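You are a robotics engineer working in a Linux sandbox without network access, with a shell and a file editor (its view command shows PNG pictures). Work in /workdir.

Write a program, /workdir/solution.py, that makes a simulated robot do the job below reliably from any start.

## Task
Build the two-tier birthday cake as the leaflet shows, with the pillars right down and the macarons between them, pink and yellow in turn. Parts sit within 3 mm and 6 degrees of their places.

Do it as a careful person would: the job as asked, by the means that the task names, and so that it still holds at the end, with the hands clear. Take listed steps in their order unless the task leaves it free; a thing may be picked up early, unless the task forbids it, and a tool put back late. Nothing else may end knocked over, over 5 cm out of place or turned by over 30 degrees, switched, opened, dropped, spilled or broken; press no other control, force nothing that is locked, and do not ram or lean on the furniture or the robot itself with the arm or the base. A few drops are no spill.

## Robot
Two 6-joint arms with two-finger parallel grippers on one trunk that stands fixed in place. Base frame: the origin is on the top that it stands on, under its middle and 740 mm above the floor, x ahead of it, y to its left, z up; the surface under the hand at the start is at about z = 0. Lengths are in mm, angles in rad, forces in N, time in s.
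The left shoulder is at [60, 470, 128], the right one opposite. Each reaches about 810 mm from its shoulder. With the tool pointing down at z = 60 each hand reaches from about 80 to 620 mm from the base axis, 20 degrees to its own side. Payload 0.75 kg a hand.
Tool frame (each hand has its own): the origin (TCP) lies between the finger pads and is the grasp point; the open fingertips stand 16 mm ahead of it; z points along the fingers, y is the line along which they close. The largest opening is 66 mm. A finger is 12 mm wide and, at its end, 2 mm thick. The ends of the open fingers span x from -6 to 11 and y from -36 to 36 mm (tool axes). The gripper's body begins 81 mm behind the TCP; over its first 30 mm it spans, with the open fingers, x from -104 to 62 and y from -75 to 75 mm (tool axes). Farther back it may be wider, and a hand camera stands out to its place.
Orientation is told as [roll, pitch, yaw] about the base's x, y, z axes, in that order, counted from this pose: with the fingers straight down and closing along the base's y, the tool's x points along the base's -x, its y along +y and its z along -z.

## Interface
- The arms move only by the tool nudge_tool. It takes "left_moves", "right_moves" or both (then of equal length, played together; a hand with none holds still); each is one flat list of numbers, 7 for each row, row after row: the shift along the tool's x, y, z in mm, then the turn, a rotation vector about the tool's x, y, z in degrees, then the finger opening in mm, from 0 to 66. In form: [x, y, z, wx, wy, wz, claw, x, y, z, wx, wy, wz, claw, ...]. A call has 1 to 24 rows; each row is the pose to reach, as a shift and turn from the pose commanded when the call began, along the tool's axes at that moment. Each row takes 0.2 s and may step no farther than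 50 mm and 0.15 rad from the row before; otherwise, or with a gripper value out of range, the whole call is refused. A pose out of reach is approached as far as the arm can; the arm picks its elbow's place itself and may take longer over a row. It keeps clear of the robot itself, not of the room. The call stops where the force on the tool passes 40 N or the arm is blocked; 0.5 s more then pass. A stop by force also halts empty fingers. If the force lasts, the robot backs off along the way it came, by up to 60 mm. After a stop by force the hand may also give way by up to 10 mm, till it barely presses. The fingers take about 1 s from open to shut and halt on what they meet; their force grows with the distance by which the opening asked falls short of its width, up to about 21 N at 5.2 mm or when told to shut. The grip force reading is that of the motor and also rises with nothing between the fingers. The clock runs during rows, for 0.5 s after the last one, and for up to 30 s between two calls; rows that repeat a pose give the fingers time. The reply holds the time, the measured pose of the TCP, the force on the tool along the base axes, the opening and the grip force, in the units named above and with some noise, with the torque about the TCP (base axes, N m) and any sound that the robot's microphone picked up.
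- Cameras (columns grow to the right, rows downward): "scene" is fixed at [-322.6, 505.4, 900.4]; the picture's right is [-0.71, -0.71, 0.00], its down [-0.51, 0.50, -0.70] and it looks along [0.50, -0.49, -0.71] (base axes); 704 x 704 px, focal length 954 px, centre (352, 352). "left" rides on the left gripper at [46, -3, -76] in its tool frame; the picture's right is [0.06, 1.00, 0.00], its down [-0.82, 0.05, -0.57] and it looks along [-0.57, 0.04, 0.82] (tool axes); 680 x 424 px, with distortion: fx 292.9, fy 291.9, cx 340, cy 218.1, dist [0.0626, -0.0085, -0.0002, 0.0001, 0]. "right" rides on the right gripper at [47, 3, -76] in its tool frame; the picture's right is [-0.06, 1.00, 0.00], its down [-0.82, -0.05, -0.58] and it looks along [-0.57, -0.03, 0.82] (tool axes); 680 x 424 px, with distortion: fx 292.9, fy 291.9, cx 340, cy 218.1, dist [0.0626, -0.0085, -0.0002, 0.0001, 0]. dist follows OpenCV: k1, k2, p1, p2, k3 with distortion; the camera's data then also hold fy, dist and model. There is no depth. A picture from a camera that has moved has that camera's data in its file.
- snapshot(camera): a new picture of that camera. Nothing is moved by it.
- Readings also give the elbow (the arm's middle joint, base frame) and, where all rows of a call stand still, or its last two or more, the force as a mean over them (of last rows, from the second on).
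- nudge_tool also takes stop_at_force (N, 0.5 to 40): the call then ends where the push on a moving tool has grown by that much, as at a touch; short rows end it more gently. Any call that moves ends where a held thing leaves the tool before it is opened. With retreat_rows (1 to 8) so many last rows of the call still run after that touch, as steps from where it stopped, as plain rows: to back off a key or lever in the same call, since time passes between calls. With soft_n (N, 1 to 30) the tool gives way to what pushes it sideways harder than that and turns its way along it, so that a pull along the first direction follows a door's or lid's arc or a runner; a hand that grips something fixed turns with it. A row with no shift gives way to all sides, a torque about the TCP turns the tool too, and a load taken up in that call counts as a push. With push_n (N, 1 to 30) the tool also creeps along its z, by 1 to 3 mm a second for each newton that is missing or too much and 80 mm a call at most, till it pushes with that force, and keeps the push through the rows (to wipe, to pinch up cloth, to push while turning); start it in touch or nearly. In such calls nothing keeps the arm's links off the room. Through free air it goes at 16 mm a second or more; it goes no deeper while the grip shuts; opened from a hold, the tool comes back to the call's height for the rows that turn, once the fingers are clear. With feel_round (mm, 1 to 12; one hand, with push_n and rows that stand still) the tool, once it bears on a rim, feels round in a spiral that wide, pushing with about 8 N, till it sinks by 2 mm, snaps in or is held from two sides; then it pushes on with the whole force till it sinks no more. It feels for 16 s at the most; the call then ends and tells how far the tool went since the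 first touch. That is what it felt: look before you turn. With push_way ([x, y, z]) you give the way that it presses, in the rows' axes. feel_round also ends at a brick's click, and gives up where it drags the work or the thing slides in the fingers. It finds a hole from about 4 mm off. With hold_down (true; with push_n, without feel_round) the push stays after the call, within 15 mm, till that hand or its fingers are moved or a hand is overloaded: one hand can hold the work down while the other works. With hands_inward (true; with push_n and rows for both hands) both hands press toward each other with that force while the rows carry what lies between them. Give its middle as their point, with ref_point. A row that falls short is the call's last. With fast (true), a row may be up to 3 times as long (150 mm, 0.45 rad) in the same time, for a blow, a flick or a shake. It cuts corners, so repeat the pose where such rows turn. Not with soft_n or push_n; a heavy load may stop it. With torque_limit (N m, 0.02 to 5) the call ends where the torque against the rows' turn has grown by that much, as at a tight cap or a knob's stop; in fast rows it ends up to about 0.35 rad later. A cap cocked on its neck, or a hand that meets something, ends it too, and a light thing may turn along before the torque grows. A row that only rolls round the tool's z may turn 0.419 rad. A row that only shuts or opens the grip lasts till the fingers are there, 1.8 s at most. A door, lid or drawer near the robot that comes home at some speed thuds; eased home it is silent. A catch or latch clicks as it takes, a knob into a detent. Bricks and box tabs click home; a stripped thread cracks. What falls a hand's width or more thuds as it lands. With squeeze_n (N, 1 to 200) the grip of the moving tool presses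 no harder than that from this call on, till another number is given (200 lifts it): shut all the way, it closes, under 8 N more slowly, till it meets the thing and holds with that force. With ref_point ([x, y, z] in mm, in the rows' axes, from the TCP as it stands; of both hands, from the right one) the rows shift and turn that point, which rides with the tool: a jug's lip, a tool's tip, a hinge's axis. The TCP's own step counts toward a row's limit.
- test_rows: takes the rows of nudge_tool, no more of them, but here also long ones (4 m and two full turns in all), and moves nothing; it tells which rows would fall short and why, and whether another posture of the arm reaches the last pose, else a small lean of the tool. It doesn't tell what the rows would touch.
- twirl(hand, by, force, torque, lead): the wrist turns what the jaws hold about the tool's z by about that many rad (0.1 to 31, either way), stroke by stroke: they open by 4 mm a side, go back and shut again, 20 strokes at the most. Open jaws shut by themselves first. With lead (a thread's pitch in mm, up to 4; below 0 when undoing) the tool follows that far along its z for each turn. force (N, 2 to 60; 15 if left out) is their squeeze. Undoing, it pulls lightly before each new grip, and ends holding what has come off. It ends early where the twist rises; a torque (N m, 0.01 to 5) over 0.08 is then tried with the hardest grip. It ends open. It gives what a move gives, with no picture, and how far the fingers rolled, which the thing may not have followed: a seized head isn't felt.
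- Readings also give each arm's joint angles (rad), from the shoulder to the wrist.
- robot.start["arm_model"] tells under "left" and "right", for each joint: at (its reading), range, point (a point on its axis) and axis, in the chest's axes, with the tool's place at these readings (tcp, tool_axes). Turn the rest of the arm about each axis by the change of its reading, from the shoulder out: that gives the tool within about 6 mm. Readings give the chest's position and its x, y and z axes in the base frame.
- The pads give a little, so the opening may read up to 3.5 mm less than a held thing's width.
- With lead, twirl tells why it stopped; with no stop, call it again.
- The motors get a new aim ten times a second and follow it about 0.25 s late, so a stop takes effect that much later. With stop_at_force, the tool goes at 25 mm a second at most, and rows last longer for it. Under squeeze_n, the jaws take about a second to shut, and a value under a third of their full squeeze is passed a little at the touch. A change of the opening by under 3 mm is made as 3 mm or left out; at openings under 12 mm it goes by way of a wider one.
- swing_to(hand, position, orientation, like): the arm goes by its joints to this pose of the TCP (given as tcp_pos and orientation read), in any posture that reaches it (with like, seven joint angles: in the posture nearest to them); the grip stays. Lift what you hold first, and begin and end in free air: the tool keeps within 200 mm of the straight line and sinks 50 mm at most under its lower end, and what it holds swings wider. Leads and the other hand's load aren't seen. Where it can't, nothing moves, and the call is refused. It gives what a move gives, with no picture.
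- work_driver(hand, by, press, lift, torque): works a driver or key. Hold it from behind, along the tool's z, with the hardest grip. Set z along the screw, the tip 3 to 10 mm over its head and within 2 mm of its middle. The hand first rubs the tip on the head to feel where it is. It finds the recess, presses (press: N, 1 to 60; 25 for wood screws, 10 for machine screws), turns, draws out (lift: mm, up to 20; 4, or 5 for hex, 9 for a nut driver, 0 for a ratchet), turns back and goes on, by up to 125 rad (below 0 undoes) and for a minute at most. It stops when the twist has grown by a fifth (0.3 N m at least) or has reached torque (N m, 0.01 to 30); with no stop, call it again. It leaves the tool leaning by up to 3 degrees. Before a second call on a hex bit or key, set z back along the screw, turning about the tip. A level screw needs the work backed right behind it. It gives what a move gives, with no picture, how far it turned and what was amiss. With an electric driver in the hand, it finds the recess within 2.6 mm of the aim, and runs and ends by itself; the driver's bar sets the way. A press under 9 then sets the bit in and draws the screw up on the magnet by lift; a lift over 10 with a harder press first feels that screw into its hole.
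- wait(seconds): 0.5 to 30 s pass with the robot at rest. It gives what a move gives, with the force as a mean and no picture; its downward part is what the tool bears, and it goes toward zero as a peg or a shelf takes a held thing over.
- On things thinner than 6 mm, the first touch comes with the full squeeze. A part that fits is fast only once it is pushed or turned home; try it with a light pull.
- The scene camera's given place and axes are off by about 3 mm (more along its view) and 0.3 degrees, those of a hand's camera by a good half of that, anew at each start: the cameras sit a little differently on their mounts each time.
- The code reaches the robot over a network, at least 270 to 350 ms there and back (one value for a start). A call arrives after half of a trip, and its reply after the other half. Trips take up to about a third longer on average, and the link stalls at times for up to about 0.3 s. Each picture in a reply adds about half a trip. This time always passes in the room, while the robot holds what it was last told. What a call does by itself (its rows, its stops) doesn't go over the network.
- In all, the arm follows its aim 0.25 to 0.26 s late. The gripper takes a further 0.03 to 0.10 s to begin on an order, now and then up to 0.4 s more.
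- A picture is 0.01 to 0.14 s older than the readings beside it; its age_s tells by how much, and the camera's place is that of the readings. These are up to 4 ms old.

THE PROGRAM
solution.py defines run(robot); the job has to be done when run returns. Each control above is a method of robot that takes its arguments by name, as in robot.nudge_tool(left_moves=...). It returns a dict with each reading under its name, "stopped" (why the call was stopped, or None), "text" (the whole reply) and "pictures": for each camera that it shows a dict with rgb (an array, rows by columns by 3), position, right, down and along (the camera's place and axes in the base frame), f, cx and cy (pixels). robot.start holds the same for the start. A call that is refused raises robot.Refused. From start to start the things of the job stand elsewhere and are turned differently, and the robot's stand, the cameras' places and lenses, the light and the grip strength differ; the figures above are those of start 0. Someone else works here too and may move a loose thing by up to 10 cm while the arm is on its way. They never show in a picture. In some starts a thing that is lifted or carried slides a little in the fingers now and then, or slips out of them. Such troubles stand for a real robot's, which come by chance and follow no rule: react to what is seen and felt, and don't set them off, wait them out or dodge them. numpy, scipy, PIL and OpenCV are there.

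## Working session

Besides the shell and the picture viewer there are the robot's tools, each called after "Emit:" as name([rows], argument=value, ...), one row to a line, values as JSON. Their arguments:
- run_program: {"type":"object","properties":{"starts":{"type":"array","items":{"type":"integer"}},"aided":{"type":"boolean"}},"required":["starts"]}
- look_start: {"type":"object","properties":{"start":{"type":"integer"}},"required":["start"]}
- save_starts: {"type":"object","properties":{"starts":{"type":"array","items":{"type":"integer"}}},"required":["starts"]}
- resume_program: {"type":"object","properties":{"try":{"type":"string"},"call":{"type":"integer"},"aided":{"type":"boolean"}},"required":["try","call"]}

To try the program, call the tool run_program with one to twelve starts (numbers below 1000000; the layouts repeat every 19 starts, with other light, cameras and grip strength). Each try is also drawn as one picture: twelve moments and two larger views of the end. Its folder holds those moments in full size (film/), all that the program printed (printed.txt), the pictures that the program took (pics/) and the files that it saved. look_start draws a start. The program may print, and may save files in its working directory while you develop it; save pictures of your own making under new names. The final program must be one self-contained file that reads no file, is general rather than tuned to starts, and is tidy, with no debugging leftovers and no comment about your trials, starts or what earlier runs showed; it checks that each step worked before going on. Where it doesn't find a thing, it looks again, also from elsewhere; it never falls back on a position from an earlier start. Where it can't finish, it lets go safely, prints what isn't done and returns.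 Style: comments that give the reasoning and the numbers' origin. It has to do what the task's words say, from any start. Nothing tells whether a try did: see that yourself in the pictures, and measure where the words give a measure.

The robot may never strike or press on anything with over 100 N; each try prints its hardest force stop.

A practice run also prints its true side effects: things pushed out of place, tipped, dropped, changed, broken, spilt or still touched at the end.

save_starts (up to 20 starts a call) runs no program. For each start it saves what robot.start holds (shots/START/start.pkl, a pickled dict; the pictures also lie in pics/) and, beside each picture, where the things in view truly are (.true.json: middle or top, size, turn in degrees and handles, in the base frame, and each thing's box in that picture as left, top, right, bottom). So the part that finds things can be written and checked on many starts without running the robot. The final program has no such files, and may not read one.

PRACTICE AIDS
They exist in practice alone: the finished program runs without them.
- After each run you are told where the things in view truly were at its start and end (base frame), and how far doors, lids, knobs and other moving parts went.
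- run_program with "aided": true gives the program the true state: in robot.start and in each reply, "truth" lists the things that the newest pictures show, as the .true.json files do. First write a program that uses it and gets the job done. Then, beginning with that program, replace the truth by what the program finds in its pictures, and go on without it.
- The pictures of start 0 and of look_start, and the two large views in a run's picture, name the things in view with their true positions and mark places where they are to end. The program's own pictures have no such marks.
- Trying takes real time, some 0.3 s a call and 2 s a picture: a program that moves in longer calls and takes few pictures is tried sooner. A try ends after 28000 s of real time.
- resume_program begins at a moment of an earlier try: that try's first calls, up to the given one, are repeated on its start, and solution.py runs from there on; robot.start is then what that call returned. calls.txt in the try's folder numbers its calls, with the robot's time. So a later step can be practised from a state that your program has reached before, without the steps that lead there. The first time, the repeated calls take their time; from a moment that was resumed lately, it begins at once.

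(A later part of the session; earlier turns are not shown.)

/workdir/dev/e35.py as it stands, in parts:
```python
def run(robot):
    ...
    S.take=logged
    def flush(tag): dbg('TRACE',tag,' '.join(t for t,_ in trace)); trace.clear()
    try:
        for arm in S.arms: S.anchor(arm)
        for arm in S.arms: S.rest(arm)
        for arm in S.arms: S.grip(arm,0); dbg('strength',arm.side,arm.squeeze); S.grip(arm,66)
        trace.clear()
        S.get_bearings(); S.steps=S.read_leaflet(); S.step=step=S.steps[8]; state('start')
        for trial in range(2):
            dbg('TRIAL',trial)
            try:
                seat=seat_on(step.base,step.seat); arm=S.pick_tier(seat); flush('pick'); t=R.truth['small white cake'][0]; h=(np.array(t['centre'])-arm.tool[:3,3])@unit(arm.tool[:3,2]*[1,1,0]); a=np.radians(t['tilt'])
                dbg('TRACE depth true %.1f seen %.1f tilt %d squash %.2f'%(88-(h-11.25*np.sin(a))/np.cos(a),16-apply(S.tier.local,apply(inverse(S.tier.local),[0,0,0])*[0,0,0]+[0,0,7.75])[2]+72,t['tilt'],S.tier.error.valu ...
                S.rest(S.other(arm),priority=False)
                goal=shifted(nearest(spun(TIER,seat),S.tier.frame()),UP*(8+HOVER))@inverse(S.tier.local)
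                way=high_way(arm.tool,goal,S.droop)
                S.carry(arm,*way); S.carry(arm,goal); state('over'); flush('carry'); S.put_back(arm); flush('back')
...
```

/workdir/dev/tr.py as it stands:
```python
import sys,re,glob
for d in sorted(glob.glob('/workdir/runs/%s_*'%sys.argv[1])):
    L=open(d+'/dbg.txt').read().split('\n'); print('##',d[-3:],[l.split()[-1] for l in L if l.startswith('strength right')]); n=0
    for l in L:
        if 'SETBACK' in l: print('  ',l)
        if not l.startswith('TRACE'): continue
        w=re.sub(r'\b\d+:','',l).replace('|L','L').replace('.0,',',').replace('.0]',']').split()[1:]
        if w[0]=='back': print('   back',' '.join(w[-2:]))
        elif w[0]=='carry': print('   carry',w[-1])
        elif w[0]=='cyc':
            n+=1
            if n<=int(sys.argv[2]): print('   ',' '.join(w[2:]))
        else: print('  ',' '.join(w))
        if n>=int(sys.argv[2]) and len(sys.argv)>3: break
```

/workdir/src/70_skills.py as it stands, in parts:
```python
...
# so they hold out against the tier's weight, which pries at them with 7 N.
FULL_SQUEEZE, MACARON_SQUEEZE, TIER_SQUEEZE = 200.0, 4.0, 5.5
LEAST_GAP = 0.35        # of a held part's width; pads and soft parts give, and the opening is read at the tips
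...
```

Emit:
run_program(starts=[96,100,84,88,91,95], aided=true)

```text
start 96: the program ran to its end; ended at 473 s after 178 calls; force stops 0; side effects: none; picture: runs/064_start96/film.png
truly, at the start (base frame, mm): large blue cake middle [299.0, 59.0, 35.0], turned -92.0 degrees; white cake pillar middle [221.0, 380.0, 59.0], turned -100.0 degrees; white cake pillar middle [213.0, 336.0, 59.0], turned -100.0 degrees; white cake pillar middle [205.0, 291.0, 59.0], turned -100.0 degrees; white cake pillar middle [197.0, 247.0, 59.0], turned -100.0 degrees; pink macaron middle [351.0, -106.0, 11.0], turned -82.0 degrees; yellow macaron middle [178.0, -178.0, 11.0], turned -75.0 degrees; pink macaron middle [144.0, -273.0, 11.0], turned -129.0 degrees; yellow macaron middle [207.0, -266.0, 11.0], turned -84.0 degrees; small white cake middle [356.0, -193.0, 69.0], turned -102.0 degrees; red candle middle [337.0, 411.0, 45.0], turned -69.0 degrees; red candle middle [352.0, 373.0, 45.0], turned -69.0 degrees; red candle middle [380.0, 298.0, 45.0], turned -69.0 degrees; red candle middle [394.0, 261.0, 45.0], turned -69.0 degrees; gold star topper middle [440.0, 256.0, 6.0], turned -166.0 degrees; candle block middle [366.0, 336.0, 13.0], turned -69.0 degrees
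truly, at the end (base frame, mm): large blue cake middle [299.0, 59.0, 35.0], turned -92.0 degrees; white cake pillar middle [221.0, 380.0, 59.0], turned -100.0 degrees; white cake pillar middle [213.0, 336.0, 59.0], turned -100.0 degrees; white cake pillar middle [205.0, 291.0, 59.0], turned -100.0 degrees; white cake pillar middle [197.0, 247.0, 59.0], turned -100.0 degrees; pink macaron middle [351.0, -106.0, 11.0], turned -82.0 degrees; yellow macaron middle [178.0, -178.0, 11.0], turned -75.0 degrees; pink macaron middle [144.0, -273.0, 11.0], turned -129.0 degrees; yellow macaron middle [207.0, -266.0, 11.0], turned -84.0 degrees; small white cake middle [359.0, -193.0, 69.0], turned -104.0 degrees; red candle middle [337.0, 411.0, 45.0], turned -69.0 degrees; red candle middle [352.0, 373.0, 45.0], turned -69.0 degrees; red candle middle [380.0, 298.0, 45.0], turned -69.0 degrees; red candle middle [394.0, 261.0, 45.0], turned -69.0 degrees; gold star topper middle [440.0, 256.0, 6.0], turned -166.0 degrees; pillar block middle [209.0, 314.0, 18.0], turned -100.0 degrees

start 100: the program ran to its end; ended at 467 s after 178 calls; force stops 0; side effects: none; picture: runs/064_start100/film.png
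truly, at the start (base frame, mm): large blue cake middle [223.0, 12.0, 35.0], turned -90.0 degrees; white cake pillar middle [133.0, 321.0, 59.0], turned -60.0 degrees; white cake pillar middle [156.0, 282.0, 59.0], turned -60.0 degrees; white cake pillar middle [179.0, 243.0, 59.0], turned -60.0 degrees; white cake pillar middle [202.0, 204.0, 59.0], turned -60.0 degrees; pink macaron middle [119.0, -168.0, 11.0], turned -81.0 degrees; yellow macaron middle [236.0, -153.0, 11.0], turned 92.0 degrees; pink macaron middle [61.0, -297.0, 11.0], turned -10.0 degrees; yellow macaron middle [289.0, -360.0, 11.0], turned -66.0 degrees; small white cake middle [277.0, -246.0, 69.0], turned -93.0 degrees; red candle middle [283.0, 365.0, 45.0], turned -85.0 degrees; red candle middle [286.0, 326.0, 45.0], turned -85.0 degrees; red candle middle [293.0, 246.0, 45.0], turned -85.0 degrees; red candle middle [297.0, 206.0, 45.0], turned -85.0 degrees; gold star topper middle [393.0, 118.0, 6.0], turned -39.0 degrees; cake leaflet middle [544.0, -50.0, 133.0], turned -89.0 degrees
truly, at the end (base frame, mm): large blue cake middle [223.0, 12.0, 35.0], turned -90.0 degrees; white cake pillar middle [133.0, 321.0, 59.0], turned -60.0 degrees; white cake pillar middle [156.0, 282.0, 59.0], turned -60.0 degrees; white cake pillar middle [179.0, 243.0, 59.0], turned -60.0 degrees; white cake pillar middle [202.0, 204.0, 59.0], turned -60.0 degrees; pink macaron middle [119.0, -168.0, 11.0], turned -81.0 degrees; yellow macaron middle [236.0, -153.0, 11.0], turned 92.0 degrees; pink macaron middle [61.0, -297.0, 11.0], turned -10.0 degrees; yellow macaron middle [289.0, -360.0, 11.0], turned -66.0 degrees; small white cake middle [279.0, -241.0, 69.0], turned -97.0 degrees; red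 candle middle [283.0, 365.0, 45.0], turned -85.0 degrees; red candle middle [286.0, 326.0, 45.0], turned -85.0 degrees; red candle middle [293.0, 246.0, 45.0], turned -85.0 degrees; red candle middle [297.0, 206.0, 45.0], turned -85.0 degrees; gold star topper middle [393.0, 118.0, 6.0], turned -39.0 degrees; candle block middle [290.0, 286.0, 13.0], turned -85.0 degrees

start 84: the program ran to its end; ended at 457 s after 177 calls; force stops 0; side effects: none; picture: runs/064_start84/film.png
truly, at the start (base frame, mm): large blue cake middle [310.0, 0.0, 35.0], turned -90.0 degrees; white cake pillar middle [169.0, 345.0, 59.0], turned -92.0 degrees; white cake pillar middle [168.0, 300.0, 59.0], turned -92.0 degrees; white cake pillar middle [166.0, 255.0, 59.0], turned -92.0 degrees; white cake pillar middle [164.0, 210.0, 59.0], turned -92.0 degrees; pink macaron middle [122.0, -129.0, 11.0], turned -169.0 degrees; yellow macaron middle [159.0, -238.0, 11.0], turned -95.0 degrees; pink macaron middle [119.0, -348.0, 11.0], turned -79.0 degrees; yellow macaron middle [210.0, -335.0, 11.0], turned -124.0 degrees; small white cake middle [329.0, -261.0, 69.0], turned -113.0 degrees; red candle middle [393.0, 324.0, 45.0], turned -117.0 degrees; red candle middle [375.0, 288.0, 45.0], turned -117.0 degrees; red candle middle [339.0, 217.0, 45.0], turned -117.0 degrees; red candle middle [321.0, 181.0, 45.0], turned -117.0 degrees; gold star topper middle [268.0, 311.0, 6.0], turned 163.0 degrees; candle block middle [357.0, 252.0, 13.0], turned -117.0 degrees
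truly, at the end (base frame, mm): large blue cake middle [310.0, 0.0, 35.0], turned -90.0 degrees; white cake pillar middle [169.0, 345.0, 59.0], turned -92.0 degrees; white cake pillar middle [168.0, 300.0, 59.0], turned -92.0 degrees; white cake pillar middle [166.0, 255.0, 59.0], turned -92.0 degrees; white cake pillar middle [164.0, 210.0, 59.0], turned -92.0 degrees; pink macaron middle [122.0, -129.0, 11.0], turned -169.0 degrees; yellow macaron middle [159.0, -238.0, 11.0], turned -95.0 degrees; pink macaron middle [119.0, -348.0, 11.0], turned -79.0 degrees; yellow macaron middle [210.0, -335.0, 11.0], turned -124.0 degrees; small white cake middle [336.0, -259.0, 72.0], turned -117.0 degrees; red candle middle [393.0, 324.0, 45.0], turned -117.0 degrees; red candle middle [375.0, 288.0, 45.0], turned -117.0 degrees; red candle middle [339.0, 217.0, 45.0], turned -117.0 degrees; red candle middle [321.0, 181.0, 45.0], turned -117.0 degrees; gold star topper middle [268.0, 311.0, 6.0], turned 163.0 degrees; steel riser ring middle [329.0, -261.0, 25.0], turned -113.0 degrees

start 88: the program ran to its end; ended at 460 s after 177 calls; force stops 0; side effects: none; picture: runs/064_start88/film.png
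truly, at the start (base frame, mm): large blue cake middle [316.0, -49.0, 35.0], turned -91.0 degrees; white cake pillar middle [148.0, 204.0, 59.0], turned -108.0 degrees; white cake pillar middle [135.0, 161.0, 59.0], turned -108.0 degrees; white cake pillar middle [121.0, 118.0, 59.0], turned -108.0 degrees; white cake pillar middle [107.0, 75.0, 59.0], turned -108.0 degrees; pink macaron middle [190.0, -224.0, 11.0], turned -85.0 degrees; yellow macaron middle [226.0, -297.0, 11.0], turned -102.0 degrees; pink macaron middle [296.0, -384.0, 11.0], turned -87.0 degrees; yellow macaron middle [120.0, -315.0, 11.0], turned -73.0 degrees; small white cake middle [390.0, -312.0, 69.0], turned -89.0 degrees; red candle middle [265.0, 276.0, 45.0], turned -90.0 degrees; red candle middle [265.0, 236.0, 45.0], turned -90.0 degrees; red candle middle [264.0, 156.0, 45.0], turned -90.0 degrees; red candle middle [264.0, 116.0, 45.0], turned -90.0 degrees; gold star topper middle [388.0, 296.0, 6.0], turned 58.0 degrees; candle block middle [265.0, 196.0, 13.0], turned -90.0 degrees
truly, at the end (base frame, mm): large blue cake middle [316.0, -49.0, 35.0], turned -91.0 degrees; white cake pillar middle [148.0, 204.0, 59.0], turned -108.0 degrees; white cake pillar middle [135.0, 161.0, 59.0], turned -108.0 degrees; white cake pillar middle [121.0, 118.0, 59.0], turned -108.0 degrees; white cake pillar middle [107.0, 75.0, 59.0], turned -108.0 degrees; pink macaron middle [190.0, -224.0, 11.0], turned -85.0 degrees; yellow macaron middle [226.0, -297.0, 11.0], turned -102.0 degrees; pink macaron middle [296.0, -384.0, 11.0], turned -87.0 degrees; yellow macaron middle [120.0, -315.0, 11.0], turned -73.0 degrees; small white cake middle [389.0, -309.0, 69.0], turned -89.0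 degrees; red candle middle [265.0, 276.0, 45.0], turned -90.0 degrees; red candle middle [265.0, 236.0, 45.0], turned -90.0 degrees; red candle middle [264.0, 156.0, 45.0], turned -90.0 degrees; red candle middle [264.0, 116.0, 45.0], turned -90.0 degrees; gold star topper middle [388.0, 296.0, 6.0], turned 58.0 degrees; steel riser ring middle [390.0, -313.0, 25.0], turned -89.0 degrees

start 91: the program ran to its end; ended at 469 s after 180 calls; force stops 0; side effects: none; picture: runs/064_start91/film.png
truly, at the start (base frame, mm): large blue cake middle [254.0, -12.0, 35.0], turned -85.0 degrees; white cake pillar middle [174.0, 299.0, 59.0], turned -111.0 degrees; white cake pillar middle [158.0, 257.0, 59.0], turned -111.0 degrees; white cake pillar middle [142.0, 215.0, 59.0], turned -111.0 degrees; white cake pillar middle [126.0, 173.0, 59.0], turned -111.0 degrees; pink macaron middle [279.0, -179.0, 11.0], turned -73.0 degrees; yellow macaron middle [228.0, -241.0, 11.0], turned -82.0 degrees; pink macaron middle [345.0, -386.0, 11.0], turned -121.0 degrees; yellow macaron middle [168.0, -234.0, 11.0], turned -90.0 degrees; small white cake middle [384.0, -281.0, 69.0], turned -78.0 degrees; red candle middle [363.0, 306.0, 45.0], turned -64.0 degrees; red candle middle [380.0, 270.0, 45.0], turned -64.0 degrees; red candle middle [415.0, 198.0, 45.0], turned -64.0 degrees; red candle middle [433.0, 162.0, 45.0], turned -64.0 degrees; gold star topper middle [241.0, 415.0, 6.0], turned -135.0 degrees; steel riser ring middle [384.0, -281.0, 25.0], turned -78.0 degrees
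truly, at the end (base frame, mm): large blue cake middle [254.0, -12.0, 35.0], turned -85.0 degrees; white cake pillar middle [174.0, 299.0, 59.0], turned -111.0 degrees; white cake pillar middle [158.0, 257.0, 59.0], turned -111.0 degrees; white cake pillar middle [142.0, 215.0, 59.0], turned -111.0 degrees; white cake pillar middle [126.0, 173.0, 59.0], turned -111.0 degrees; pink macaron middle [279.0, -179.0, 11.0], turned -73.0 degrees; yellow macaron middle [228.0, -241.0, 11.0], turned -82.0 degrees; pink macaron middle [345.0, -386.0, 11.0], turned -121.0 degrees; yellow macaron middle [168.0, -234.0, 11.0], turned -90.0 degrees; small white cake middle [384.0, -280.0, 69.0], turned -77.0 degrees; red candle middle [363.0, 306.0, 45.0], turned -64.0 degrees; red candle middle [380.0, 270.0, 45.0], turned -64.0 degrees; red candle middle [415.0, 198.0, 45.0], turned -64.0 degrees; red candle middle [433.0, 162.0, 45.0], turned -64.0 degrees; gold star topper middle [241.0, 415.0, 6.0], turned -135.0 degrees; steel riser ring middle [384.0, -281.0, 25.0], turned -78.0 degrees

start 95: the program ran to its end; ended at 467 s after 173 calls; force stops 0; side effects: none; picture: runs/064_start95/film.png
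truly, at the start (base frame, mm): large blue cake middle [265.0, -46.0, 35.0], turned -90.0 degrees; white cake pillar middle [96.0, 230.0, 59.0], turned -125.0 degrees; white cake pillar middle [70.0, 193.0, 59.0], turned -125.0 degrees; white cake pillar middle [44.0, 156.0, 59.0], turned -125.0 degrees; pink macaron middle [67.0, -107.0, 11.0], turned -16.0 degrees; yellow macaron middle [204.0, -205.0, 11.0], turned -86.0 degrees; pink macaron middle [261.0, -478.0, 11.0], turned -76.0 degrees; yellow macaron middle [214.0, -386.0, 11.0], turned 76.0 degrees; small white cake middle [299.0, -274.0, 69.0], turned -106.0 degrees; red candle middle [327.0, 275.0, 45.0], turned -64.0 degrees; red candle middle [345.0, 239.0, 45.0], turned -64.0 degrees; red candle middle [380.0, 167.0, 45.0], turned -64.0 degrees; red candle middle [398.0, 131.0, 45.0], turned -64.0 degrees; gold star topper middle [211.0, 407.0, 6.0], turned 178.0 degrees; steel riser ring middle [299.0, -274.0, 25.0], turned -106.0 degrees; cake leaflet middle [552.0, -142.0, 133.0], turned -93.0 degrees
truly, at the end (base frame, mm): large blue cake middle [265.0, -46.0, 35.0], turned -90.0 degrees; white cake pillar middle [96.0, 230.0, 59.0], turned -125.0 degrees; white cake pillar middle [70.0, 193.0, 59.0], turned -125.0 degrees; white cake pillar middle [44.0, 156.0, 59.0], turned -125.0 degrees; white cake pillar middle [18.0, 119.0, 59.0], turned -125.0 degrees; pink macaron middle [67.0, -107.0, 11.0], turned -16.0 degrees; yellow macaron middle [204.0, -205.0, 11.0], turned -86.0 degrees; pink macaron middle [261.0, -478.0, 11.0], turned -76.0 degrees; yellow macaron middle [214.0, -386.0, 11.0], turned 76.0 degrees; small white cake middle [299.0, -271.0, 69.0], turned -104.0 degrees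; red candle middle [327.0, 275.0, 45.0], turned -64.0 degrees; red candle middle [345.0, 239.0, 45.0], turned -64.0 degrees; red candle middle [380.0, 167.0, 45.0], turned -64.0 degrees; red candle middle [398.0, 131.0, 45.0], turned -64.0 degrees; gold star topper middle [211.0, 407.0, 6.0], turned 178.0 degrees; steel riser ring middle [299.0, -274.0, 25.0], turned -106.0 degrees
```

```bash
cd /workdir; python3 dev/tr.py 064 3; grep -h "deep\|around" runs/064_*/dbg.txt | cut -c1-150
```

```text
## 100 ['24.1']
   pick L200.0 18.0/0.1 18.0/0.0 18.1/0.6 18.1/1.3 L5.5 15.1/3.2 11.8/3.7 10.9/4.5 11.2/5.2 11.8/7.6 11.8/7.3
   depth true 16.8 seen 18.4 tilt 6 squash 0.24
   carry 11.8/7.3
   back 17.8/0.3 17.6/0.0
   pick L200.0 17.7/0.1 17.7/0.0 17.8/0.5 17.8/0.4 L5.5 13.9/3.1 11.5/3.4 10.5/3.7 10.8/4.6 11.7/7.7 11.8/7.7
   depth true 15.7 seen 17.4 tilt 6 squash 0.22
   carry 11.8/8.2
   back 18.6/0.6 18.4/0.0
## t84 ['23.2']
   pick L200.0 17.7/0.0 17.7/0.0 17.7/0.3 17.7/0.7 L5.5 15.1/3.6 11.6/4.2 11.3/2.9 11.6/4.5 12.5/7.4 12.5/7.2
   depth true 20.0 seen 17.3 tilt 7 squash 0.18
   carry 12.5/7.2
   back 17.7/0.5 17.7/0.0
   pick L200.0 17.7/0.1 17.7/0.0 17.7/0.1 17.7/0.2 L5.5 15.1/4.8 12.2/4.0 11.3/3.9 11.6/5.2 13.0/7.7 13.3/7.2
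   depth true 17.3 seen 15.3 tilt 12 squash 0.22
   carry 13.3/7.4
   back 18.3/0.3 18.3/0.2
## t88 ['24.0']
   pick L200.0 17.7/0.0 17.7/0.0 17.7/0.9 17.7/0.6 L5.5 15.0/4.5 12.0/4.1 10.8/3.7 11.2/5.1 12.0/7.3 12.0/7.1
   depth true 18.7 seen 18.2 tilt 6 squash 0.21
   carry 12.0/7.3
   back 17.7/0.1 17.7/0.1
   pick L200.0 17.7/0.0 17.7/0.0 17.9/0.1 17.9/0.2 L5.5 14.8/3.2 11.6/4.7 10.3/3.9 10.6/5.6 11.4/7.6 11.4/8.0
   depth true 18.4 seen 18.7 tilt 5 squash 0.22
   carry 11.4/7.7
   back 18.2/0.7 18.1/0.0
## t91 ['25.7']
   pick L200.0 17.7/0.0 17.7/0.0 17.7/0.3 17.7/0.2 L5.5 15.1/4.0 11.6/4.7 10.7/4.9 11.0/5.6 11.3/7.4 11.6/8.0
   depth true 17.5 seen 19.0 tilt 3 squash 0.17
   carry 11.6/7.7
   back 17.7/0.6 17.7/0.7
   pick L200.0 17.7/0.2 17.7/0.1 18.0/0.3 18.0/0.4 L5.5 15.1/3.2 11.6/4.8 11.0/2.9 11.3/4.5 12.5/7.1 12.5/7.3
   depth true 16.1 seen 17.8 tilt 6 squash 0.17
   carry 12.5/7.1
   back 18.3/0.1 18.3/0.1
## t95 ['19.3']
   pick L200.0 17.5/0.1 17.5/0.0 17.8/0.1 17.8/0.5 L5.5 14.6/4.2 11.5/5.3 11.0/3.7 11.3/5.8 13.2/7.4 13.2/7.0
   depth true 17.0 seen 19.4 tilt 9 squash 0.17
   carry 13.2/7.6
   back 18.0/0.8 17.8/0.0
   pick L200.0 17.8/0.0 17.8/0.0 18.0/1.0 18.0/1.2 L5.5 15.4/5.4 11.8/5.1 11.3/3.6 11.5/4.7 13.7/6.7 13.7/7.2
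   depth true 16.4 seen 18.8 tilt 11 squash 0.18
   carry 13.7/7.8
   back 18.5/0.6 18.5/0.0
## t96 ['25.9']
   pick L200.0 17.9/0.1 17.9/0.0 18.2/0.7 18.2/0.5 L5.5 13.7/4.3 11.5/4.5 10.9/6.6 10.6/5.9 11.2/7.3 11.2/7.8
   depth true 27.8 seen 20.7 tilt 3 squash 0.19
   carry 11.2/7.3
   back 18.5/0.5 18.5/0.1
   pick L200.0 17.9/0.1 17.9/0.1 18.2/0.4 18.2/0.6 L5.5 14.0/9.9 11.5/5.2 11.2/3.4 11.5/3.5 12.6/7.5 12.6/7.4
   depth true 25.2 seen 18.0 tilt 7 squash 0.17
   carry 12.6/7.9
   back 18.2/0.7 18.2/0.1
   around [ 0.21 -0.35  0.92] TRUE [277.0, -246.0, 69.0] tilt 0 yaw -93.0 est-true [-2.6 -0.3  4. ]
   deep [-0.27 -0.21 -0.46]
   around [-0.3   0.03  0.13] TRUE [278.0, -244.0, 69.0] tilt 0 yaw -96.0 est-true [-1.3 -0.6  2.3]
   deep [-0.26  0.43 -0.46]
   around [ 0.56  0.06 -0.74] TRUE [329.0, -261.0, 69.0] tilt 0 yaw -113.0 est-true [3.4 1.1 4. ]
   deep [0.24 0.61 0.12]
   around [-0.26  0.69  0.14] TRUE [330.0, -260.0, 69.0] tilt 0 yaw -112.0 est-true [3.  1.  4.1]
   deep [-0.32 -1.23 -0.52]
   around [-0.6   0.36  0.43] TRUE [390.0, -312.0, 69.0] tilt 0 yaw -89.0 est-true [5.6 0.  4. ]
   deep [ 0.25  0.04 -0.94]
   around [-1.09 -0.18 -0.9 ] TRUE [390.0, -310.0, 69.0] tilt 0 yaw -89.0 est-true [ 5.3 -0.1  3.9]
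   deep [-0.15 -0.8  -0.28]
   around [-0.07 -0.87  0.21] TRUE [384.0, -281.0, 69.0] tilt 0 yaw -78.0 est-true [ 2.  -1.8  4. ]
   deep [-0.21  0.82 -1.37]
   around [-1.02  0.58 -0.52] TRUE [384.0, -282.0, 69.0] tilt 0 yaw -78.0 est-true [ 2.  -1.5  3.6]
   deep [-0.66  0.07 -0.06]
   around [0.2  0.6  0.12] TRUE [299.0, -274.0, 69.0] tilt 0 yaw -106.0 est-true [-0.9 -1.5  4. ]
   deep [ 0.25  0.06 -0.12]
   around [ 0.18 -0.92 -0.4 ] TRUE [300.0, -273.0, 69.0] tilt 0 yaw -106.0 est-true [-0.7 -1.6  4.6]
   deep [-0.35 -0.07 -0.35]
   around [-0.68  0.38  0.23] TRUE [356.0, -193.0, 69.0] tilt 0 yaw -102.0 est-true [4.5 6.7 4. ]
   deep [-0.43 -0.19 -0.85]
   around [-0.62 -0.1   0.15] TRUE [358.0, -193.0, 69.0] tilt 0 yaw -105.0 est-true [4.3 6.3 3.7]
   deep [ 0.18  0.65 -0.69]
```

```bash
cd /workdir; cp -r src dev/src_064; sed -i 's/FULL_SQUEEZE, MACARON_SQUEEZE, TIER_SQUEEZE = 200.0, 4.0, 5.5/FULL_SQUEEZE, MACARON_SQUEEZE, TIER_SQUEEZE = 200.0, 4.0, 6.2/' src/70_skills.py; sed -i 's/for trial in range(2):/for trial in range(3):/' dev/e35.py; ./build.sh dev/e35.py
```

```text
2332 solution.py
```

Emit:
run_program(starts=[95,85,90,84,88,100], aided=true)

```text
start 95: the program ran to its end; ended at 629 s after 233 calls; force stops 0; side effects: tc upper broken; picture: runs/065_start95/film.png
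truly, at the start (base frame, mm): large blue cake middle [265.0, -46.0, 35.0], turned -90.0 degrees; white cake pillar middle [96.0, 230.0, 59.0], turned -125.0 degrees; white cake pillar middle [70.0, 193.0, 59.0], turned -125.0 degrees; white cake pillar middle [44.0, 156.0, 59.0], turned -125.0 degrees; pink macaron middle [67.0, -107.0, 11.0], turned -16.0 degrees; yellow macaron middle [204.0, -205.0, 11.0], turned -86.0 degrees; pink macaron middle [261.0, -478.0, 11.0], turned -76.0 degrees; yellow macaron middle [214.0, -386.0, 11.0], turned 76.0 degrees; small white cake middle [299.0, -274.0, 69.0], turned -106.0 degrees; red candle middle [327.0, 275.0, 45.0], turned -64.0 degrees; red candle middle [345.0, 239.0, 45.0], turned -64.0 degrees; red candle middle [380.0, 167.0, 45.0], turned -64.0 degrees; red candle middle [398.0, 131.0, 45.0], turned -64.0 degrees; gold star topper middle [211.0, 407.0, 6.0], turned 178.0 degrees; steel riser ring middle [299.0, -274.0, 25.0], turned -106.0 degrees; cake leaflet middle [552.0, -142.0, 133.0], turned -93.0 degrees
truly, at the end (base frame, mm): large blue cake middle [265.0, -46.0, 35.0], turned -90.0 degrees; white cake pillar middle [96.0, 230.0, 59.0], turned -125.0 degrees; white cake pillar middle [70.0, 193.0, 59.0], turned -125.0 degrees; white cake pillar middle [44.0, 156.0, 59.0], turned -125.0 degrees; pink macaron middle [67.0, -107.0, 11.0], turned -16.0 degrees; yellow macaron middle [204.0, -205.0, 11.0], turned -86.0 degrees; pink macaron middle [261.0, -478.0, 11.0], turned -76.0 degrees; yellow macaron middle [214.0, -386.0, 11.0], turned 76.0 degrees; small white cake middle [301.0, -273.0, 69.0], turned -106.0 degrees; red candle middle [327.0, 275.0, 45.0], turned -64.0 degrees; red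 candle middle [345.0, 239.0, 45.0], turned -64.0 degrees; red candle middle [380.0, 167.0, 45.0], turned -64.0 degrees; red candle middle [398.0, 131.0, 45.0], turned -64.0 degrees; gold star topper middle [211.0, 407.0, 6.0], turned 178.0 degrees; steel riser ring middle [299.0, -274.0, 25.0], turned -108.0 degrees; candle block middle [363.0, 203.0, 13.0], turned -64.0 degrees

start 85: the program ran to its end; ended at 631 s after 242 calls; force stops 0; side effects: tc upper broken; picture: runs/065_start85/film.png
truly, at the start (base frame, mm): large blue cake middle [350.0, 57.0, 35.0], turned -88.0 degrees; white cake pillar middle [203.0, 370.0, 59.0], turned -80.0 degrees; white cake pillar middle [211.0, 326.0, 59.0], turned -80.0 degrees; white cake pillar middle [219.0, 282.0, 59.0], turned -80.0 degrees; white cake pillar middle [227.0, 238.0, 59.0], turned -80.0 degrees; pink macaron middle [169.0, -30.0, 11.0], turned 86.0 degrees; yellow macaron middle [221.0, -125.0, 11.0], turned -88.0 degrees; pink macaron middle [208.0, -304.0, 11.0], turned -112.0 degrees; yellow macaron middle [346.0, -294.0, 11.0], turned -81.0 degrees; small white cake middle [387.0, -197.0, 69.0], turned -127.0 degrees; red candle middle [358.0, 431.0, 45.0], turned -92.0 degrees; red candle middle [357.0, 391.0, 45.0], turned -92.0 degrees; red candle middle [355.0, 311.0, 45.0], turned -92.0 degrees; red candle middle [353.0, 271.0, 45.0], turned -92.0 degrees; gold star topper middle [475.0, 270.0, 6.0], turned 174.0 degrees; candle block middle [356.0, 351.0, 13.0], turned -92.0 degrees
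truly, at the end (base frame, mm): large blue cake middle [350.0, 57.0, 35.0], turned -88.0 degrees; white cake pillar middle [203.0, 370.0, 59.0], turned -80.0 degrees; white cake pillar middle [211.0, 326.0, 59.0], turned -80.0 degrees; white cake pillar middle [219.0, 282.0, 59.0], turned -80.0 degrees; white cake pillar middle [227.0, 238.0, 59.0], turned -80.0 degrees; pink macaron middle [169.0, -30.0, 11.0], turned 86.0 degrees; yellow macaron middle [221.0, -125.0, 11.0], turned -88.0 degrees; pink macaron middle [208.0, -304.0, 11.0], turned -112.0 degrees; yellow macaron middle [346.0, -294.0, 11.0], turned -81.0 degrees; small white cake middle [399.0, -194.0, 71.0], turned -128.0 degrees; red candle middle [358.0, 431.0, 45.0], turned -92.0 degrees; red candle middle [357.0, 391.0, 45.0], turned -92.0 degrees; red candle middle [355.0, 311.0, 45.0], turned -92.0 degrees; red candle middle [353.0, 271.0, 45.0], turned -92.0 degrees; gold star topper middle [475.0, 270.0, 6.0], turned 174.0 degrees; pillar block middle [215.0, 304.0, 18.0], turned -80.0 degrees

start 90: the program ran to its end; ended at 624 s after 239 calls; force stops 0; side effects: none; picture: runs/065_start90/film.png
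truly, at the start (base frame, mm): large blue cake middle [203.0, -37.0, 35.0], turned -95.0 degrees; white cake pillar middle [157.0, 299.0, 59.0], turned -115.0 degrees; white cake pillar middle [138.0, 258.0, 59.0], turned -115.0 degrees; white cake pillar middle [119.0, 217.0, 59.0], turned -115.0 degrees; white cake pillar middle [100.0, 176.0, 59.0], turned -115.0 degrees; pink macaron middle [-1.0, -113.0, 11.0], turned 38.0 degrees; yellow macaron middle [219.0, -240.0, 11.0], turned -93.0 degrees; pink macaron middle [139.0, -298.0, 11.0], turned -95.0 degrees; yellow macaron middle [62.0, -284.0, 11.0], turned 136.0 degrees; small white cake middle [253.0, -330.0, 69.0], turned -114.0 degrees; red candle middle [255.0, 308.0, 45.0], turned -81.0 degrees; red candle middle [261.0, 269.0, 45.0], turned -75.0 degrees; red candle middle [274.0, 189.0, 45.0], turned -81.0 degrees; red candle middle [280.0, 150.0, 45.0], turned -81.0 degrees; gold star topper middle [342.0, 265.0, 6.0], turned -38.0 degrees; cake leaflet middle [479.0, 13.0, 133.0], turned -98.0 degrees
truly, at the end (base frame, mm): large blue cake middle [203.0, -37.0, 35.0], turned -95.0 degrees; white cake pillar middle [157.0, 299.0, 59.0], turned -115.0 degrees; white cake pillar middle [138.0, 258.0, 59.0], turned -115.0 degrees; white cake pillar middle [119.0, 217.0, 59.0], turned -115.0 degrees; white cake pillar middle [100.0, 176.0, 59.0], turned -115.0 degrees; pink macaron middle [-1.0, -113.0, 11.0], turned 38.0 degrees; yellow macaron middle [219.0, -240.0, 11.0], turned -93.0 degrees; pink macaron middle [139.0, -298.0, 11.0], turned -95.0 degrees; yellow macaron middle [62.0, -284.0, 11.0], turned 136.0 degrees; small white cake middle [253.0, -330.0, 69.0], turned -116.0 degrees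; red candle middle [255.0, 308.0, 45.0], turned -81.0 degrees; red candle middle [261.0, 269.0, 45.0], turned -75.0 degrees; red candle middle [274.0, 189.0, 45.0], turned -81.0 degrees; red candle middle [280.0, 150.0, 45.0], turned -81.0 degrees; gold star topper middle [342.0, 265.0, 6.0], turned -38.0 degrees; steel riser ring middle [254.0, -330.0, 25.0], turned -113.0 degrees

start 84: the program ran to its end; ended at 617 s after 238 calls; force stops 0; side effects: none; picture: runs/065_start84/film.png
truly, at the start (base frame, mm): large blue cake middle [310.0, 0.0, 35.0], turned -90.0 degrees; white cake pillar middle [169.0, 345.0, 59.0], turned -92.0 degrees; white cake pillar middle [168.0, 300.0, 59.0], turned -92.0 degrees; white cake pillar middle [166.0, 255.0, 59.0], turned -92.0 degrees; white cake pillar middle [164.0, 210.0, 59.0], turned -92.0 degrees; pink macaron middle [122.0, -129.0, 11.0], turned -169.0 degrees; yellow macaron middle [159.0, -238.0, 11.0], turned -95.0 degrees; pink macaron middle [119.0, -348.0, 11.0], turned -79.0 degrees; yellow macaron middle [210.0, -335.0, 11.0], turned -124.0 degrees; small white cake middle [329.0, -261.0, 69.0], turned -113.0 degrees; red candle middle [393.0, 324.0, 45.0], turned -117.0 degrees; red candle middle [375.0, 288.0, 45.0], turned -117.0 degrees; red candle middle [339.0, 217.0, 45.0], turned -117.0 degrees; red candle middle [321.0, 181.0, 45.0], turned -117.0 degrees; gold star topper middle [268.0, 311.0, 6.0], turned 163.0 degrees; candle block middle [357.0, 252.0, 13.0], turned -117.0 degrees
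truly, at the end (base frame, mm): large blue cake middle [310.0, 0.0, 35.0], turned -90.0 degrees; white cake pillar middle [169.0, 345.0, 59.0], turned -92.0 degrees; white cake pillar middle [168.0, 300.0, 59.0], turned -92.0 degrees; white cake pillar middle [166.0, 255.0, 59.0], turned -92.0 degrees; white cake pillar middle [164.0, 210.0, 59.0], turned -92.0 degrees; pink macaron middle [122.0, -129.0, 11.0], turned -169.0 degrees; yellow macaron middle [159.0, -238.0, 11.0], turned -95.0 degrees; pink macaron middle [119.0, -348.0, 11.0], turned -79.0 degrees; yellow macaron middle [210.0, -335.0, 11.0], turned -124.0 degrees; small white cake middle [332.0, -258.0, 69.0], turned -114.0 degrees; red candle middle [393.0, 324.0, 45.0], turned -117.0 degrees; red candle middle [375.0, 288.0, 45.0], turned -117.0 degrees; red candle middle [339.0, 217.0, 45.0], turned -117.0 degrees; red candle middle [321.0, 181.0, 45.0], turned -117.0 degrees; gold star topper middle [268.0, 311.0, 6.0], turned 163.0 degrees; steel riser ring middle [331.0, -261.0, 25.0], turned -111.0 degrees

start 88: the program ran to its end; ended at 624 s after 241 calls; force stops 0; side effects: tc upper broken; picture: runs/065_start88/film.png
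truly, at the start (base frame, mm): large blue cake middle [316.0, -49.0, 35.0], turned -91.0 degrees; white cake pillar middle [148.0, 204.0, 59.0], turned -108.0 degrees; white cake pillar middle [135.0, 161.0, 59.0], turned -108.0 degrees; white cake pillar middle [121.0, 118.0, 59.0], turned -108.0 degrees; white cake pillar middle [107.0, 75.0, 59.0], turned -108.0 degrees; pink macaron middle [190.0, -224.0, 11.0], turned -85.0 degrees; yellow macaron middle [226.0, -297.0, 11.0], turned -102.0 degrees; pink macaron middle [296.0, -384.0, 11.0], turned -87.0 degrees; yellow macaron middle [120.0, -315.0, 11.0], turned -73.0 degrees; small white cake middle [390.0, -312.0, 69.0], turned -89.0 degrees; red candle middle [265.0, 276.0, 45.0], turned -90.0 degrees; red candle middle [265.0, 236.0, 45.0], turned -90.0 degrees; red candle middle [264.0, 156.0, 45.0], turned -90.0 degrees; red candle middle [264.0, 116.0, 45.0], turned -90.0 degrees; gold star topper middle [388.0, 296.0, 6.0], turned 58.0 degrees; candle block middle [265.0, 196.0, 13.0], turned -90.0 degrees
truly, at the end (base frame, mm): large blue cake middle [316.0, -49.0, 35.0], turned -91.0 degrees; white cake pillar middle [148.0, 204.0, 59.0], turned -108.0 degrees; white cake pillar middle [135.0, 161.0, 59.0], turned -108.0 degrees; white cake pillar middle [121.0, 118.0, 59.0], turned -108.0 degrees; white cake pillar middle [107.0, 75.0, 59.0], turned -108.0 degrees; pink macaron middle [190.0, -224.0, 11.0], turned -85.0 degrees; yellow macaron middle [226.0, -297.0, 11.0], turned -102.0 degrees; pink macaron middle [296.0, -384.0, 11.0], turned -87.0 degrees; yellow macaron middle [120.0, -315.0, 11.0], turned -73.0 degrees; small white cake middle [387.0, -305.0, 72.0], turned -89.0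 degrees; red candle middle [265.0, 276.0, 45.0], turned -90.0 degrees; red candle middle [265.0, 236.0, 45.0], turned -90.0 degrees; red candle middle [264.0, 156.0, 45.0], turned -90.0 degrees; red candle middle [264.0, 116.0, 45.0], turned -90.0 degrees; gold star topper middle [388.0, 296.0, 6.0], turned 58.0 degrees; steel riser ring middle [390.0, -313.0, 25.0], turned -89.0 degrees

start 100: the program ran to its end; ended at 634 s after 242 calls; force stops 0; side effects: tc upper broken; picture: runs/065_start100/film.png
truly, at the start (base frame, mm): large blue cake middle [223.0, 12.0, 35.0], turned -90.0 degrees; white cake pillar middle [133.0, 321.0, 59.0], turned -60.0 degrees; white cake pillar middle [156.0, 282.0, 59.0], turned -60.0 degrees; white cake pillar middle [179.0, 243.0, 59.0], turned -60.0 degrees; white cake pillar middle [202.0, 204.0, 59.0], turned -60.0 degrees; pink macaron middle [119.0, -168.0, 11.0], turned -81.0 degrees; yellow macaron middle [236.0, -153.0, 11.0], turned 92.0 degrees; pink macaron middle [61.0, -297.0, 11.0], turned -10.0 degrees; yellow macaron middle [289.0, -360.0, 11.0], turned -66.0 degrees; small white cake middle [277.0, -246.0, 69.0], turned -93.0 degrees; red candle middle [283.0, 365.0, 45.0], turned -85.0 degrees; red candle middle [286.0, 326.0, 45.0], turned -85.0 degrees; red candle middle [293.0, 246.0, 45.0], turned -85.0 degrees; red candle middle [297.0, 206.0, 45.0], turned -85.0 degrees; gold star topper middle [393.0, 118.0, 6.0], turned -39.0 degrees; cake leaflet middle [544.0, -50.0, 133.0], turned -89.0 degrees
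truly, at the end (base frame, mm): large blue cake middle [223.0, 12.0, 35.0], turned -90.0 degrees; white cake pillar middle [133.0, 321.0, 59.0], turned -60.0 degrees; white cake pillar middle [156.0, 282.0, 59.0], turned -60.0 degrees; white cake pillar middle [179.0, 243.0, 59.0], turned -60.0 degrees; white cake pillar middle [202.0, 204.0, 59.0], turned -60.0 degrees; pink macaron middle [119.0, -168.0, 11.0], turned -81.0 degrees; yellow macaron middle [236.0, -153.0, 11.0], turned 92.0 degrees; pink macaron middle [61.0, -297.0, 11.0], turned -10.0 degrees; yellow macaron middle [289.0, -360.0, 11.0], turned -66.0 degrees; small white cake middle [283.0, -239.0, 72.0], turned -99.0 degrees; red candle middle [283.0, 365.0, 45.0], turned -85.0 degrees; red candle middle [286.0, 326.0, 45.0], turned -85.0 degrees; red candle middle [293.0, 246.0, 45.0], turned -85.0 degrees; red candle middle [297.0, 206.0, 45.0], turned -85.0 degrees; gold star topper middle [393.0, 118.0, 6.0], turned -39.0 degrees; candle block middle [290.0, 286.0, 13.0], turned -85.0 degrees
```

```bash
cd /workdir; python3 dev/tr.py 065 3 | grep -v back; grep -h "STATE after" runs/065_*/dbg.txt | cut -c1-170
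```

```text
## 100 ['24.3']
   pick L200.0 18.0/0.0 18.0/0.0 18.1/1.1 18.1/0.1 L6.2 14.5/10.1 12.0/3.9 11.1/3.3 11.2/4.7 12.2/8.0 12.2/7.2
   depth true 16.8 seen 16.7 tilt 7 squash 0.22
   carry 12.2/6.7
   pick L200.0 18.1/0.0 18.1/0.1 18.3/0.7 18.3/0.3 L6.2 13.9/3.7 11.2/4.4 10.3/5.1 10.7/5.4 11.2/7.8 11.2/8.2
   depth true 16.9 seen 17.5 tilt 5 squash 0.25
   carry 11.4/7.8
   pick L200.0 18.1/0.1 18.1/0.0 18.1/0.6 18.1/0.0 L6.2 13.8/5.1 11.2/4.2 10.2/4.0 10.7/4.9 11.5/8.1 11.5/7.9
   depth true 15.7 seen 17.0 tilt 6 squash 0.25
   carry 11.5/7.7
## t84 ['22.6']
   pick L200.0 17.7/0.1 17.7/0.1 17.7/0.2 17.7/0.7 L6.2 14.8/4.2 11.9/4.4 11.3/4.3 11.3/4.9 12.2/8.2 12.2/8.0
   depth true 17.8 seen 16.9 tilt 7 squash 0.20
   carry 12.2/7.8
   pick L200.0 17.7/0.1 17.7/0.1 17.7/0.6 17.7/0.5 L6.2 14.2/4.6 11.6/4.0 10.7/4.2 11.0/5.0 11.9/8.2 11.9/8.1
   depth true 17.9 seen 16.5 tilt 7 squash 0.21
   carry 11.9/8.1
   pick L200.0 17.7/0.2 17.7/0.0 17.7/0.7 17.7/0.5 L6.2 14.5/11.6 11.3/5.3 10.4/4.4 10.7/6.3 11.3/8.1 11.3/8.4
   depth true 19.3 seen 17.5 tilt 6 squash 0.22
   carry 11.6/8.9
## t85 ['20.1']
   pick L200.0 17.9/0.0 17.9/0.0 18.3/0.8 18.3/0.2 L6.2 14.4/4.2 11.3/5.9 10.9/4.9 10.9/5.6 12.1/8.1 12.1/7.9
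   depth true 15.3 seen 17.1 tilt 8 squash 0.24
   carry 12.1/8.1
   pick L200.0 18.3/0.0 18.3/0.0 18.3/1.0 18.7/0.7 L6.2 14.0/4.0 10.5/5.7 10.1/4.5 10.5/5.7 11.3/8.3 11.3/8.0
   depth true 16.1 seen 16.7 tilt 7 squash 0.24
   carry 11.3/8.1
   pick L200.0 17.6/0.1 17.6/0.1 17.9/0.3 17.9/0.3 L6.2 14.0/4.4 10.1/5.9 9.8/5.0 9.8/5.6 12.5/6.2 13.3/6.5
   depth true 16.7 seen 17.0 tilt 19 squash 0.28
   trouble L6.2 13.3/6.4 13.7/6.8 13.7/6.1 13.7/6.4 15.2/8.1
   !!! SETBACK 2 the top tier is not held well
## t88 ['23.8']
   pick L200.0 17.7/0.1 17.7/0.0 17.7/0.9 17.7/0.6 L6.2 15.0/4.0 11.8/4.4 10.6/4.5 11.0/5.3 11.8/7.7 11.8/6.8
   depth true 18.4 seen 19.1 tilt 5 squash 0.21
   carry 11.8/8.0
   pick L200.0 18.1/0.0 18.1/0.2 18.2/0.2 18.2/0.2 L6.2 14.1/4.2 11.2/4.7 10.3/5.4 10.6/6.2 11.2/7.9 11.2/7.8
   depth true 16.9 seen 17.4 tilt 5 squash 0.24
   carry 11.2/8.0
   pick L200.0 18.1/0.0 18.1/0.1 18.2/0.4 18.2/0.7 L6.2 14.1/5.1 10.6/5.1 10.1/3.5 10.6/4.8 11.6/8.3 11.6/8.4
   depth true 16.2 seen 16.1 tilt 6 squash 0.19
   carry 11.6/8.4
## t90 ['18.5']
   pick L200.0 18.0/0.1 18.0/0.0 18.4/0.4 18.4/0.3 L6.2 14.8/4.7 11.5/5.7 11.2/4.3 11.5/4.5 12.6/7.6 12.6/7.8
   depth true 18.3 seen 13.0 tilt 8 squash 0.21
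   carry 12.6/7.9
   pick L200.0 18.0/0.1 18.0/0.1 18.4/0.3 18.4/0.6 L6.2 14.4/4.9 11.2/5.4 10.8/3.9 11.2/5.1 12.2/7.8 12.2/8.0
   depth true 19.3 seen 16.3 tilt 7 squash 0.21
   carry 12.2/8.0
   pick L200.0 18.0/0.1 18.0/0.1 18.4/0.5 18.4/0.7 L6.2 14.4/4.7 11.2/5.4 10.4/4.1 10.8/5.2 11.9/7.9 11.9/8.2
   depth true 19.5 seen 16.0 tilt 7 squash 0.22
   carry 11.9/8.3
## t95 ['19.3']
   pick L200.0 17.5/0.1 17.5/0.0 17.8/0.2 17.8/0.5 L6.2 14.6/4.5 11.5/4.6 10.1/9.1 10.1/9.4 10.1/8.8 10.1/8.7
   depth true 18.6 seen 20.0 tilt 1 squash 0.24
   carry 10.1/9.2
   pick L200.0 18.0/0.0 18.0/0.0 18.2/1.0 18.2/0.6 L6.2 14.4/4.6 11.0/5.4 10.6/4.5 11.0/5.0 12.2/8.0 12.2/8.2
   depth true 14.5 seen 18.2 tilt 8 squash 0.23
   carry 12.2/8.3
   pick L200.0 17.5/0.0 17.5/0.0 17.8/0.7 17.8/0.3 L6.2 14.4/4.6 11.3/5.0 9.4/9.3 9.4/10.1 9.4/9.9 9.4/9.2
   depth true 18.1 seen 20.3 tilt 0 squash 0.28
   carry 9.6/9.9
STATE after tier [([277.0, -243.0, 69.0], 0, -94.0)] riser [([277.0, -246.0, 25.0], 0)] known True squash 0.032 TRUE [277.0, -243.0, 69.0] tilt 0 yaw -94.0 est-true [-1.9
STATE after tier [([278.0, -241.0, 69.0], 0, -96.0)] riser [([277.0, -246.0, 25.0], 0)] known True squash 0.056 TRUE [278.0, -241.0, 69.0] tilt 0 yaw -96.0 est-true [-1.6
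STATE after tier [([283.0, -239.0, 72.0], 6, -99.0)] riser [([277.0, -246.0, 25.0], 0)] known True squash 0.063 TRUE [283.0, -239.0, 72.0] tilt 6 yaw -99.0 est-true [-1.8
STATE after tier [([331.0, -259.0, 69.0], 0, -112.0)] riser [([329.0, -261.0, 25.0], 0)] known True squash 0.026 TRUE [331.0, -259.0, 69.0] tilt 0 yaw -112.0 est-true [ 3
STATE after tier [([332.0, -257.0, 69.0], 0, -111.0)] riser [([330.0, -261.0, 25.0], 0)] known True squash 0.039 TRUE [332.0, -257.0, 69.0] tilt 0 yaw -111.0 est-true [ 4
STATE after tier [([332.0, -258.0, 69.0], 0, -114.0)] riser [([331.0, -261.0, 25.0], 0)] known True squash 0.046 TRUE [332.0, -258.0, 69.0] tilt 0 yaw -114.0 est-true [ 3
STATE after tier [([389.0, -194.0, 69.0], 0, -127.0)] riser [([387.0, -197.0, 25.0], 0)] known True squash 0.084 TRUE [389.0, -194.0, 69.0] tilt 0 yaw -127.0 est-true [ 3
STATE after tier [([395.0, -191.0, 71.0], 6, -128.0)] riser [([387.0, -197.0, 25.0], 0)] known True squash 0.078 TRUE [395.0, -191.0, 71.0] tilt 6 yaw -128.0 est-true [ 3
STATE after tier [([399.0, -194.0, 71.0], 6, -128.0)] riser [([386.0, -196.0, 25.0], 0)] known True squash 0.117 TRUE [399.0, -194.0, 71.0] tilt 6 yaw -128.0 est-true [ 3
STATE after tier [([390.0, -311.0, 69.0], 0, -89.0)] riser [([390.0, -312.0, 25.0], 0)] known True squash 0.039 TRUE [390.0, -311.0, 69.0] tilt 0 yaw -89.0 est-true [4.1 
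STATE after tier [([389.0, -308.0, 69.0], 0, -89.0)] riser [([390.0, -312.0, 25.0], 0)] known True squash 0.069 TRUE [389.0, -308.0, 69.0] tilt 0 yaw -89.0 est-true [ 3.8
STATE after tier [([387.0, -305.0, 72.0], 6, -89.0)] riser [([390.0, -313.0, 25.0], 0)] known True squash 0.068 TRUE [387.0, -305.0, 72.0] tilt 6 yaw -89.0 est-true [3.9 
STATE after tier [([256.0, -325.0, 69.0], 0, -113.0)] riser [([253.0, -331.0, 25.0], 0)] known True squash 0.024 TRUE [256.0, -325.0, 69.0] tilt 0 yaw -113.0 est-true [3.
STATE after tier [([253.0, -329.0, 69.0], 0, -113.0)] riser [([254.0, -331.0, 25.0], 0)] known True squash 0.029 TRUE [253.0, -329.0, 69.0] tilt 0 yaw -113.0 est-true [3.
STATE after tier [([253.0, -330.0, 69.0], 0, -116.0)] riser [([254.0, -330.0, 25.0], 0)] known True squash 0.037 TRUE [253.0, -330.0, 69.0] tilt 0 yaw -116.0 est-true [4.
STATE after tier [([299.0, -273.0, 69.0], 0, -106.0)] riser [([299.0, -274.0, 25.0], 0)] known True squash 0.053 TRUE [299.0, -273.0, 69.0] tilt 0 yaw -106.0 est-true [-1
STATE after tier [([303.0, -273.0, 69.0], 0, -106.0)] riser [([299.0, -274.0, 25.0], 0)] known True squash 0.046 TRUE [303.0, -273.0, 69.0] tilt 0 yaw -106.0 est-true [-2
STATE after tier [([301.0, -273.0, 69.0], 0, -106.0)] riser [([299.0, -274.0, 25.0], 0)] known True squash 0.093 TRUE [301.0, -273.0, 69.0] tilt 0 yaw -106.0 est-true [-1
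```

```bash
cd /workdir; for r in 063 064; do for d in runs/${r}_*; do echo -n "$d: "; grep -h "STATE \(after\|start\)" $d/dbg.txt | sed 's/.*squash \([-0-9.]*\).*/\1/' | tr '\n' ' '; grep -h "TRACE carry" $d/dbg.txt | awk '{s=0;n=0;for(i=3;i<=NF;i++){split($i,a,"/"); if(a[2]!=""){s+=a[2];n++}}; printf "F=%.1f ", s/n}'; echo; done; done; for r in 065; do for d in runs/${r}_*; do echo -n "$d: "; grep -h "STATE \(after\|start\)" $d/dbg.txt | sed 's/.*squash \([-0-9.]*\).*/\1/' | tr '\n' ' '; grep -h "TRACE carry" $d/dbg.txt | awk '{s=0;n=0;for(i=3;i<=NF;i++){split($i,a,"/"); if(a[2]!=""){s+=a[2];n++}}; printf "F=%.1f ", s/n}'; echo; done; done;  for d in runs/049_* runs/041_*; do echo -n "$d: "; grep -h "seated top" $d/dbg.txt | sed 's/.*squash \([-0-9.]*\).*/\1/' | tr '\n' ' '; grep -h "held droop" $d/dbg.txt | awk '{s+=$7;n++;g=$5} END {printf "F=%.1f gap %s", s/n, g}'; echo; done
```

```text
runs/063_start100: -0.000 0.038 0.057 0.064 F=7.7 F=7.4 F=7.2 
runs/063_start84: -0.000 0.022 0.032 0.040 F=7.3 F=7.3 
runs/063_start88: -0.000 0.054 0.064 0.071 F=7.2 F=6.7 F=7.1 
runs/063_start91: -0.000 0.019 0.033 0.047 F=7.4 F=7.3 F=7.6 
runs/063_start95: -0.000 0.004 -0.002 -0.003 F=6.5 F=6.9 F=6.2 
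runs/063_start96: -0.000 -0.004 -0.007 -0.007 F=7.8 F=7.8 F=7.6 
runs/064_start100: -0.000 0.039 0.047 F=7.5 F=7.9 
runs/064_start84: -0.000 0.006 0.029 F=7.4 F=7.2 
runs/064_start88: -0.000 0.036 0.054 F=7.6 F=7.8 
runs/064_start91: -0.000 0.004 0.003 F=7.6 F=7.2 
runs/064_start95: -0.000 0.003 -0.003 F=7.2 F=7.4 
runs/064_start96: -0.000 -0.004 -0.006 F=7.7 F=7.7 
runs/065_start100: -0.000 0.032 0.056 0.063 F=7.3 F=7.9 F=8.0 
runs/065_start84: -0.000 0.026 0.039 0.046 F=7.9 F=8.1 F=8.7 
runs/065_start85: -0.000 0.084 0.078 0.117 F=8.0 F=8.4 
runs/065_start88: -0.000 0.039 0.069 0.068 F=7.8 F=8.0 F=8.2 
runs/065_start90: -0.000 0.024 0.029 0.037 F=8.0 F=8.1 F=8.0 
runs/065_start95: -0.000 0.053 0.046 0.093 F=9.0 F=8.1 F=9.8 
runs/049_start100: 0.040 F=6.4 gap 7.6
runs/049_start101: 0.000 F=6.8 gap 12.2
runs/049_start102: -0.008 F=6.6 gap 12.9
runs/049_start103: -0.004 F=6.1 gap 13.2
runs/049_start104: 0.004 F=6.8 gap 12.9
runs/049_start105: -0.003 F=7.1 gap 12.1
runs/049_start106: 0.003 F=6.7 gap 12.6
runs/049_start95: 0.152 F=12.8 gap 6.0
runs/049_start96: 0.125 F=5.7 gap 12.3
runs/049_start97: -0.009 F=6.9 gap 12.5
runs/049_start98: -0.006 F=6.7 gap 12.5
runs/049_start99: -0.006 F=7.1 gap 12.6
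runs/041_start76: -0.011 F=0.0 gap 10.6
runs/041_start78: F=0.0 gap 12.2
runs/041_start80: 0.012 F=0.0 gap 12.2
runs/041_start82: 0.004 F=0.0 gap 12.2
runs/041_start83: -0.005 F=0.0 gap 12.7
runs/041_start85: 0.001 F=0.0 gap 12.9
runs/041_start86: -0.010 F=0.0 gap 13.2
runs/041_start88: 0.014 F=0.0 gap 12.9
runs/041_start90: -0.009 F=0.0 gap 12.6
runs/041_start92: 0.000 F=0.0 gap 11.2
runs/041_start93: -0.004 F=0.0 gap 12.3
runs/041_start94: 0.001 F=0.0 gap 11.5
```

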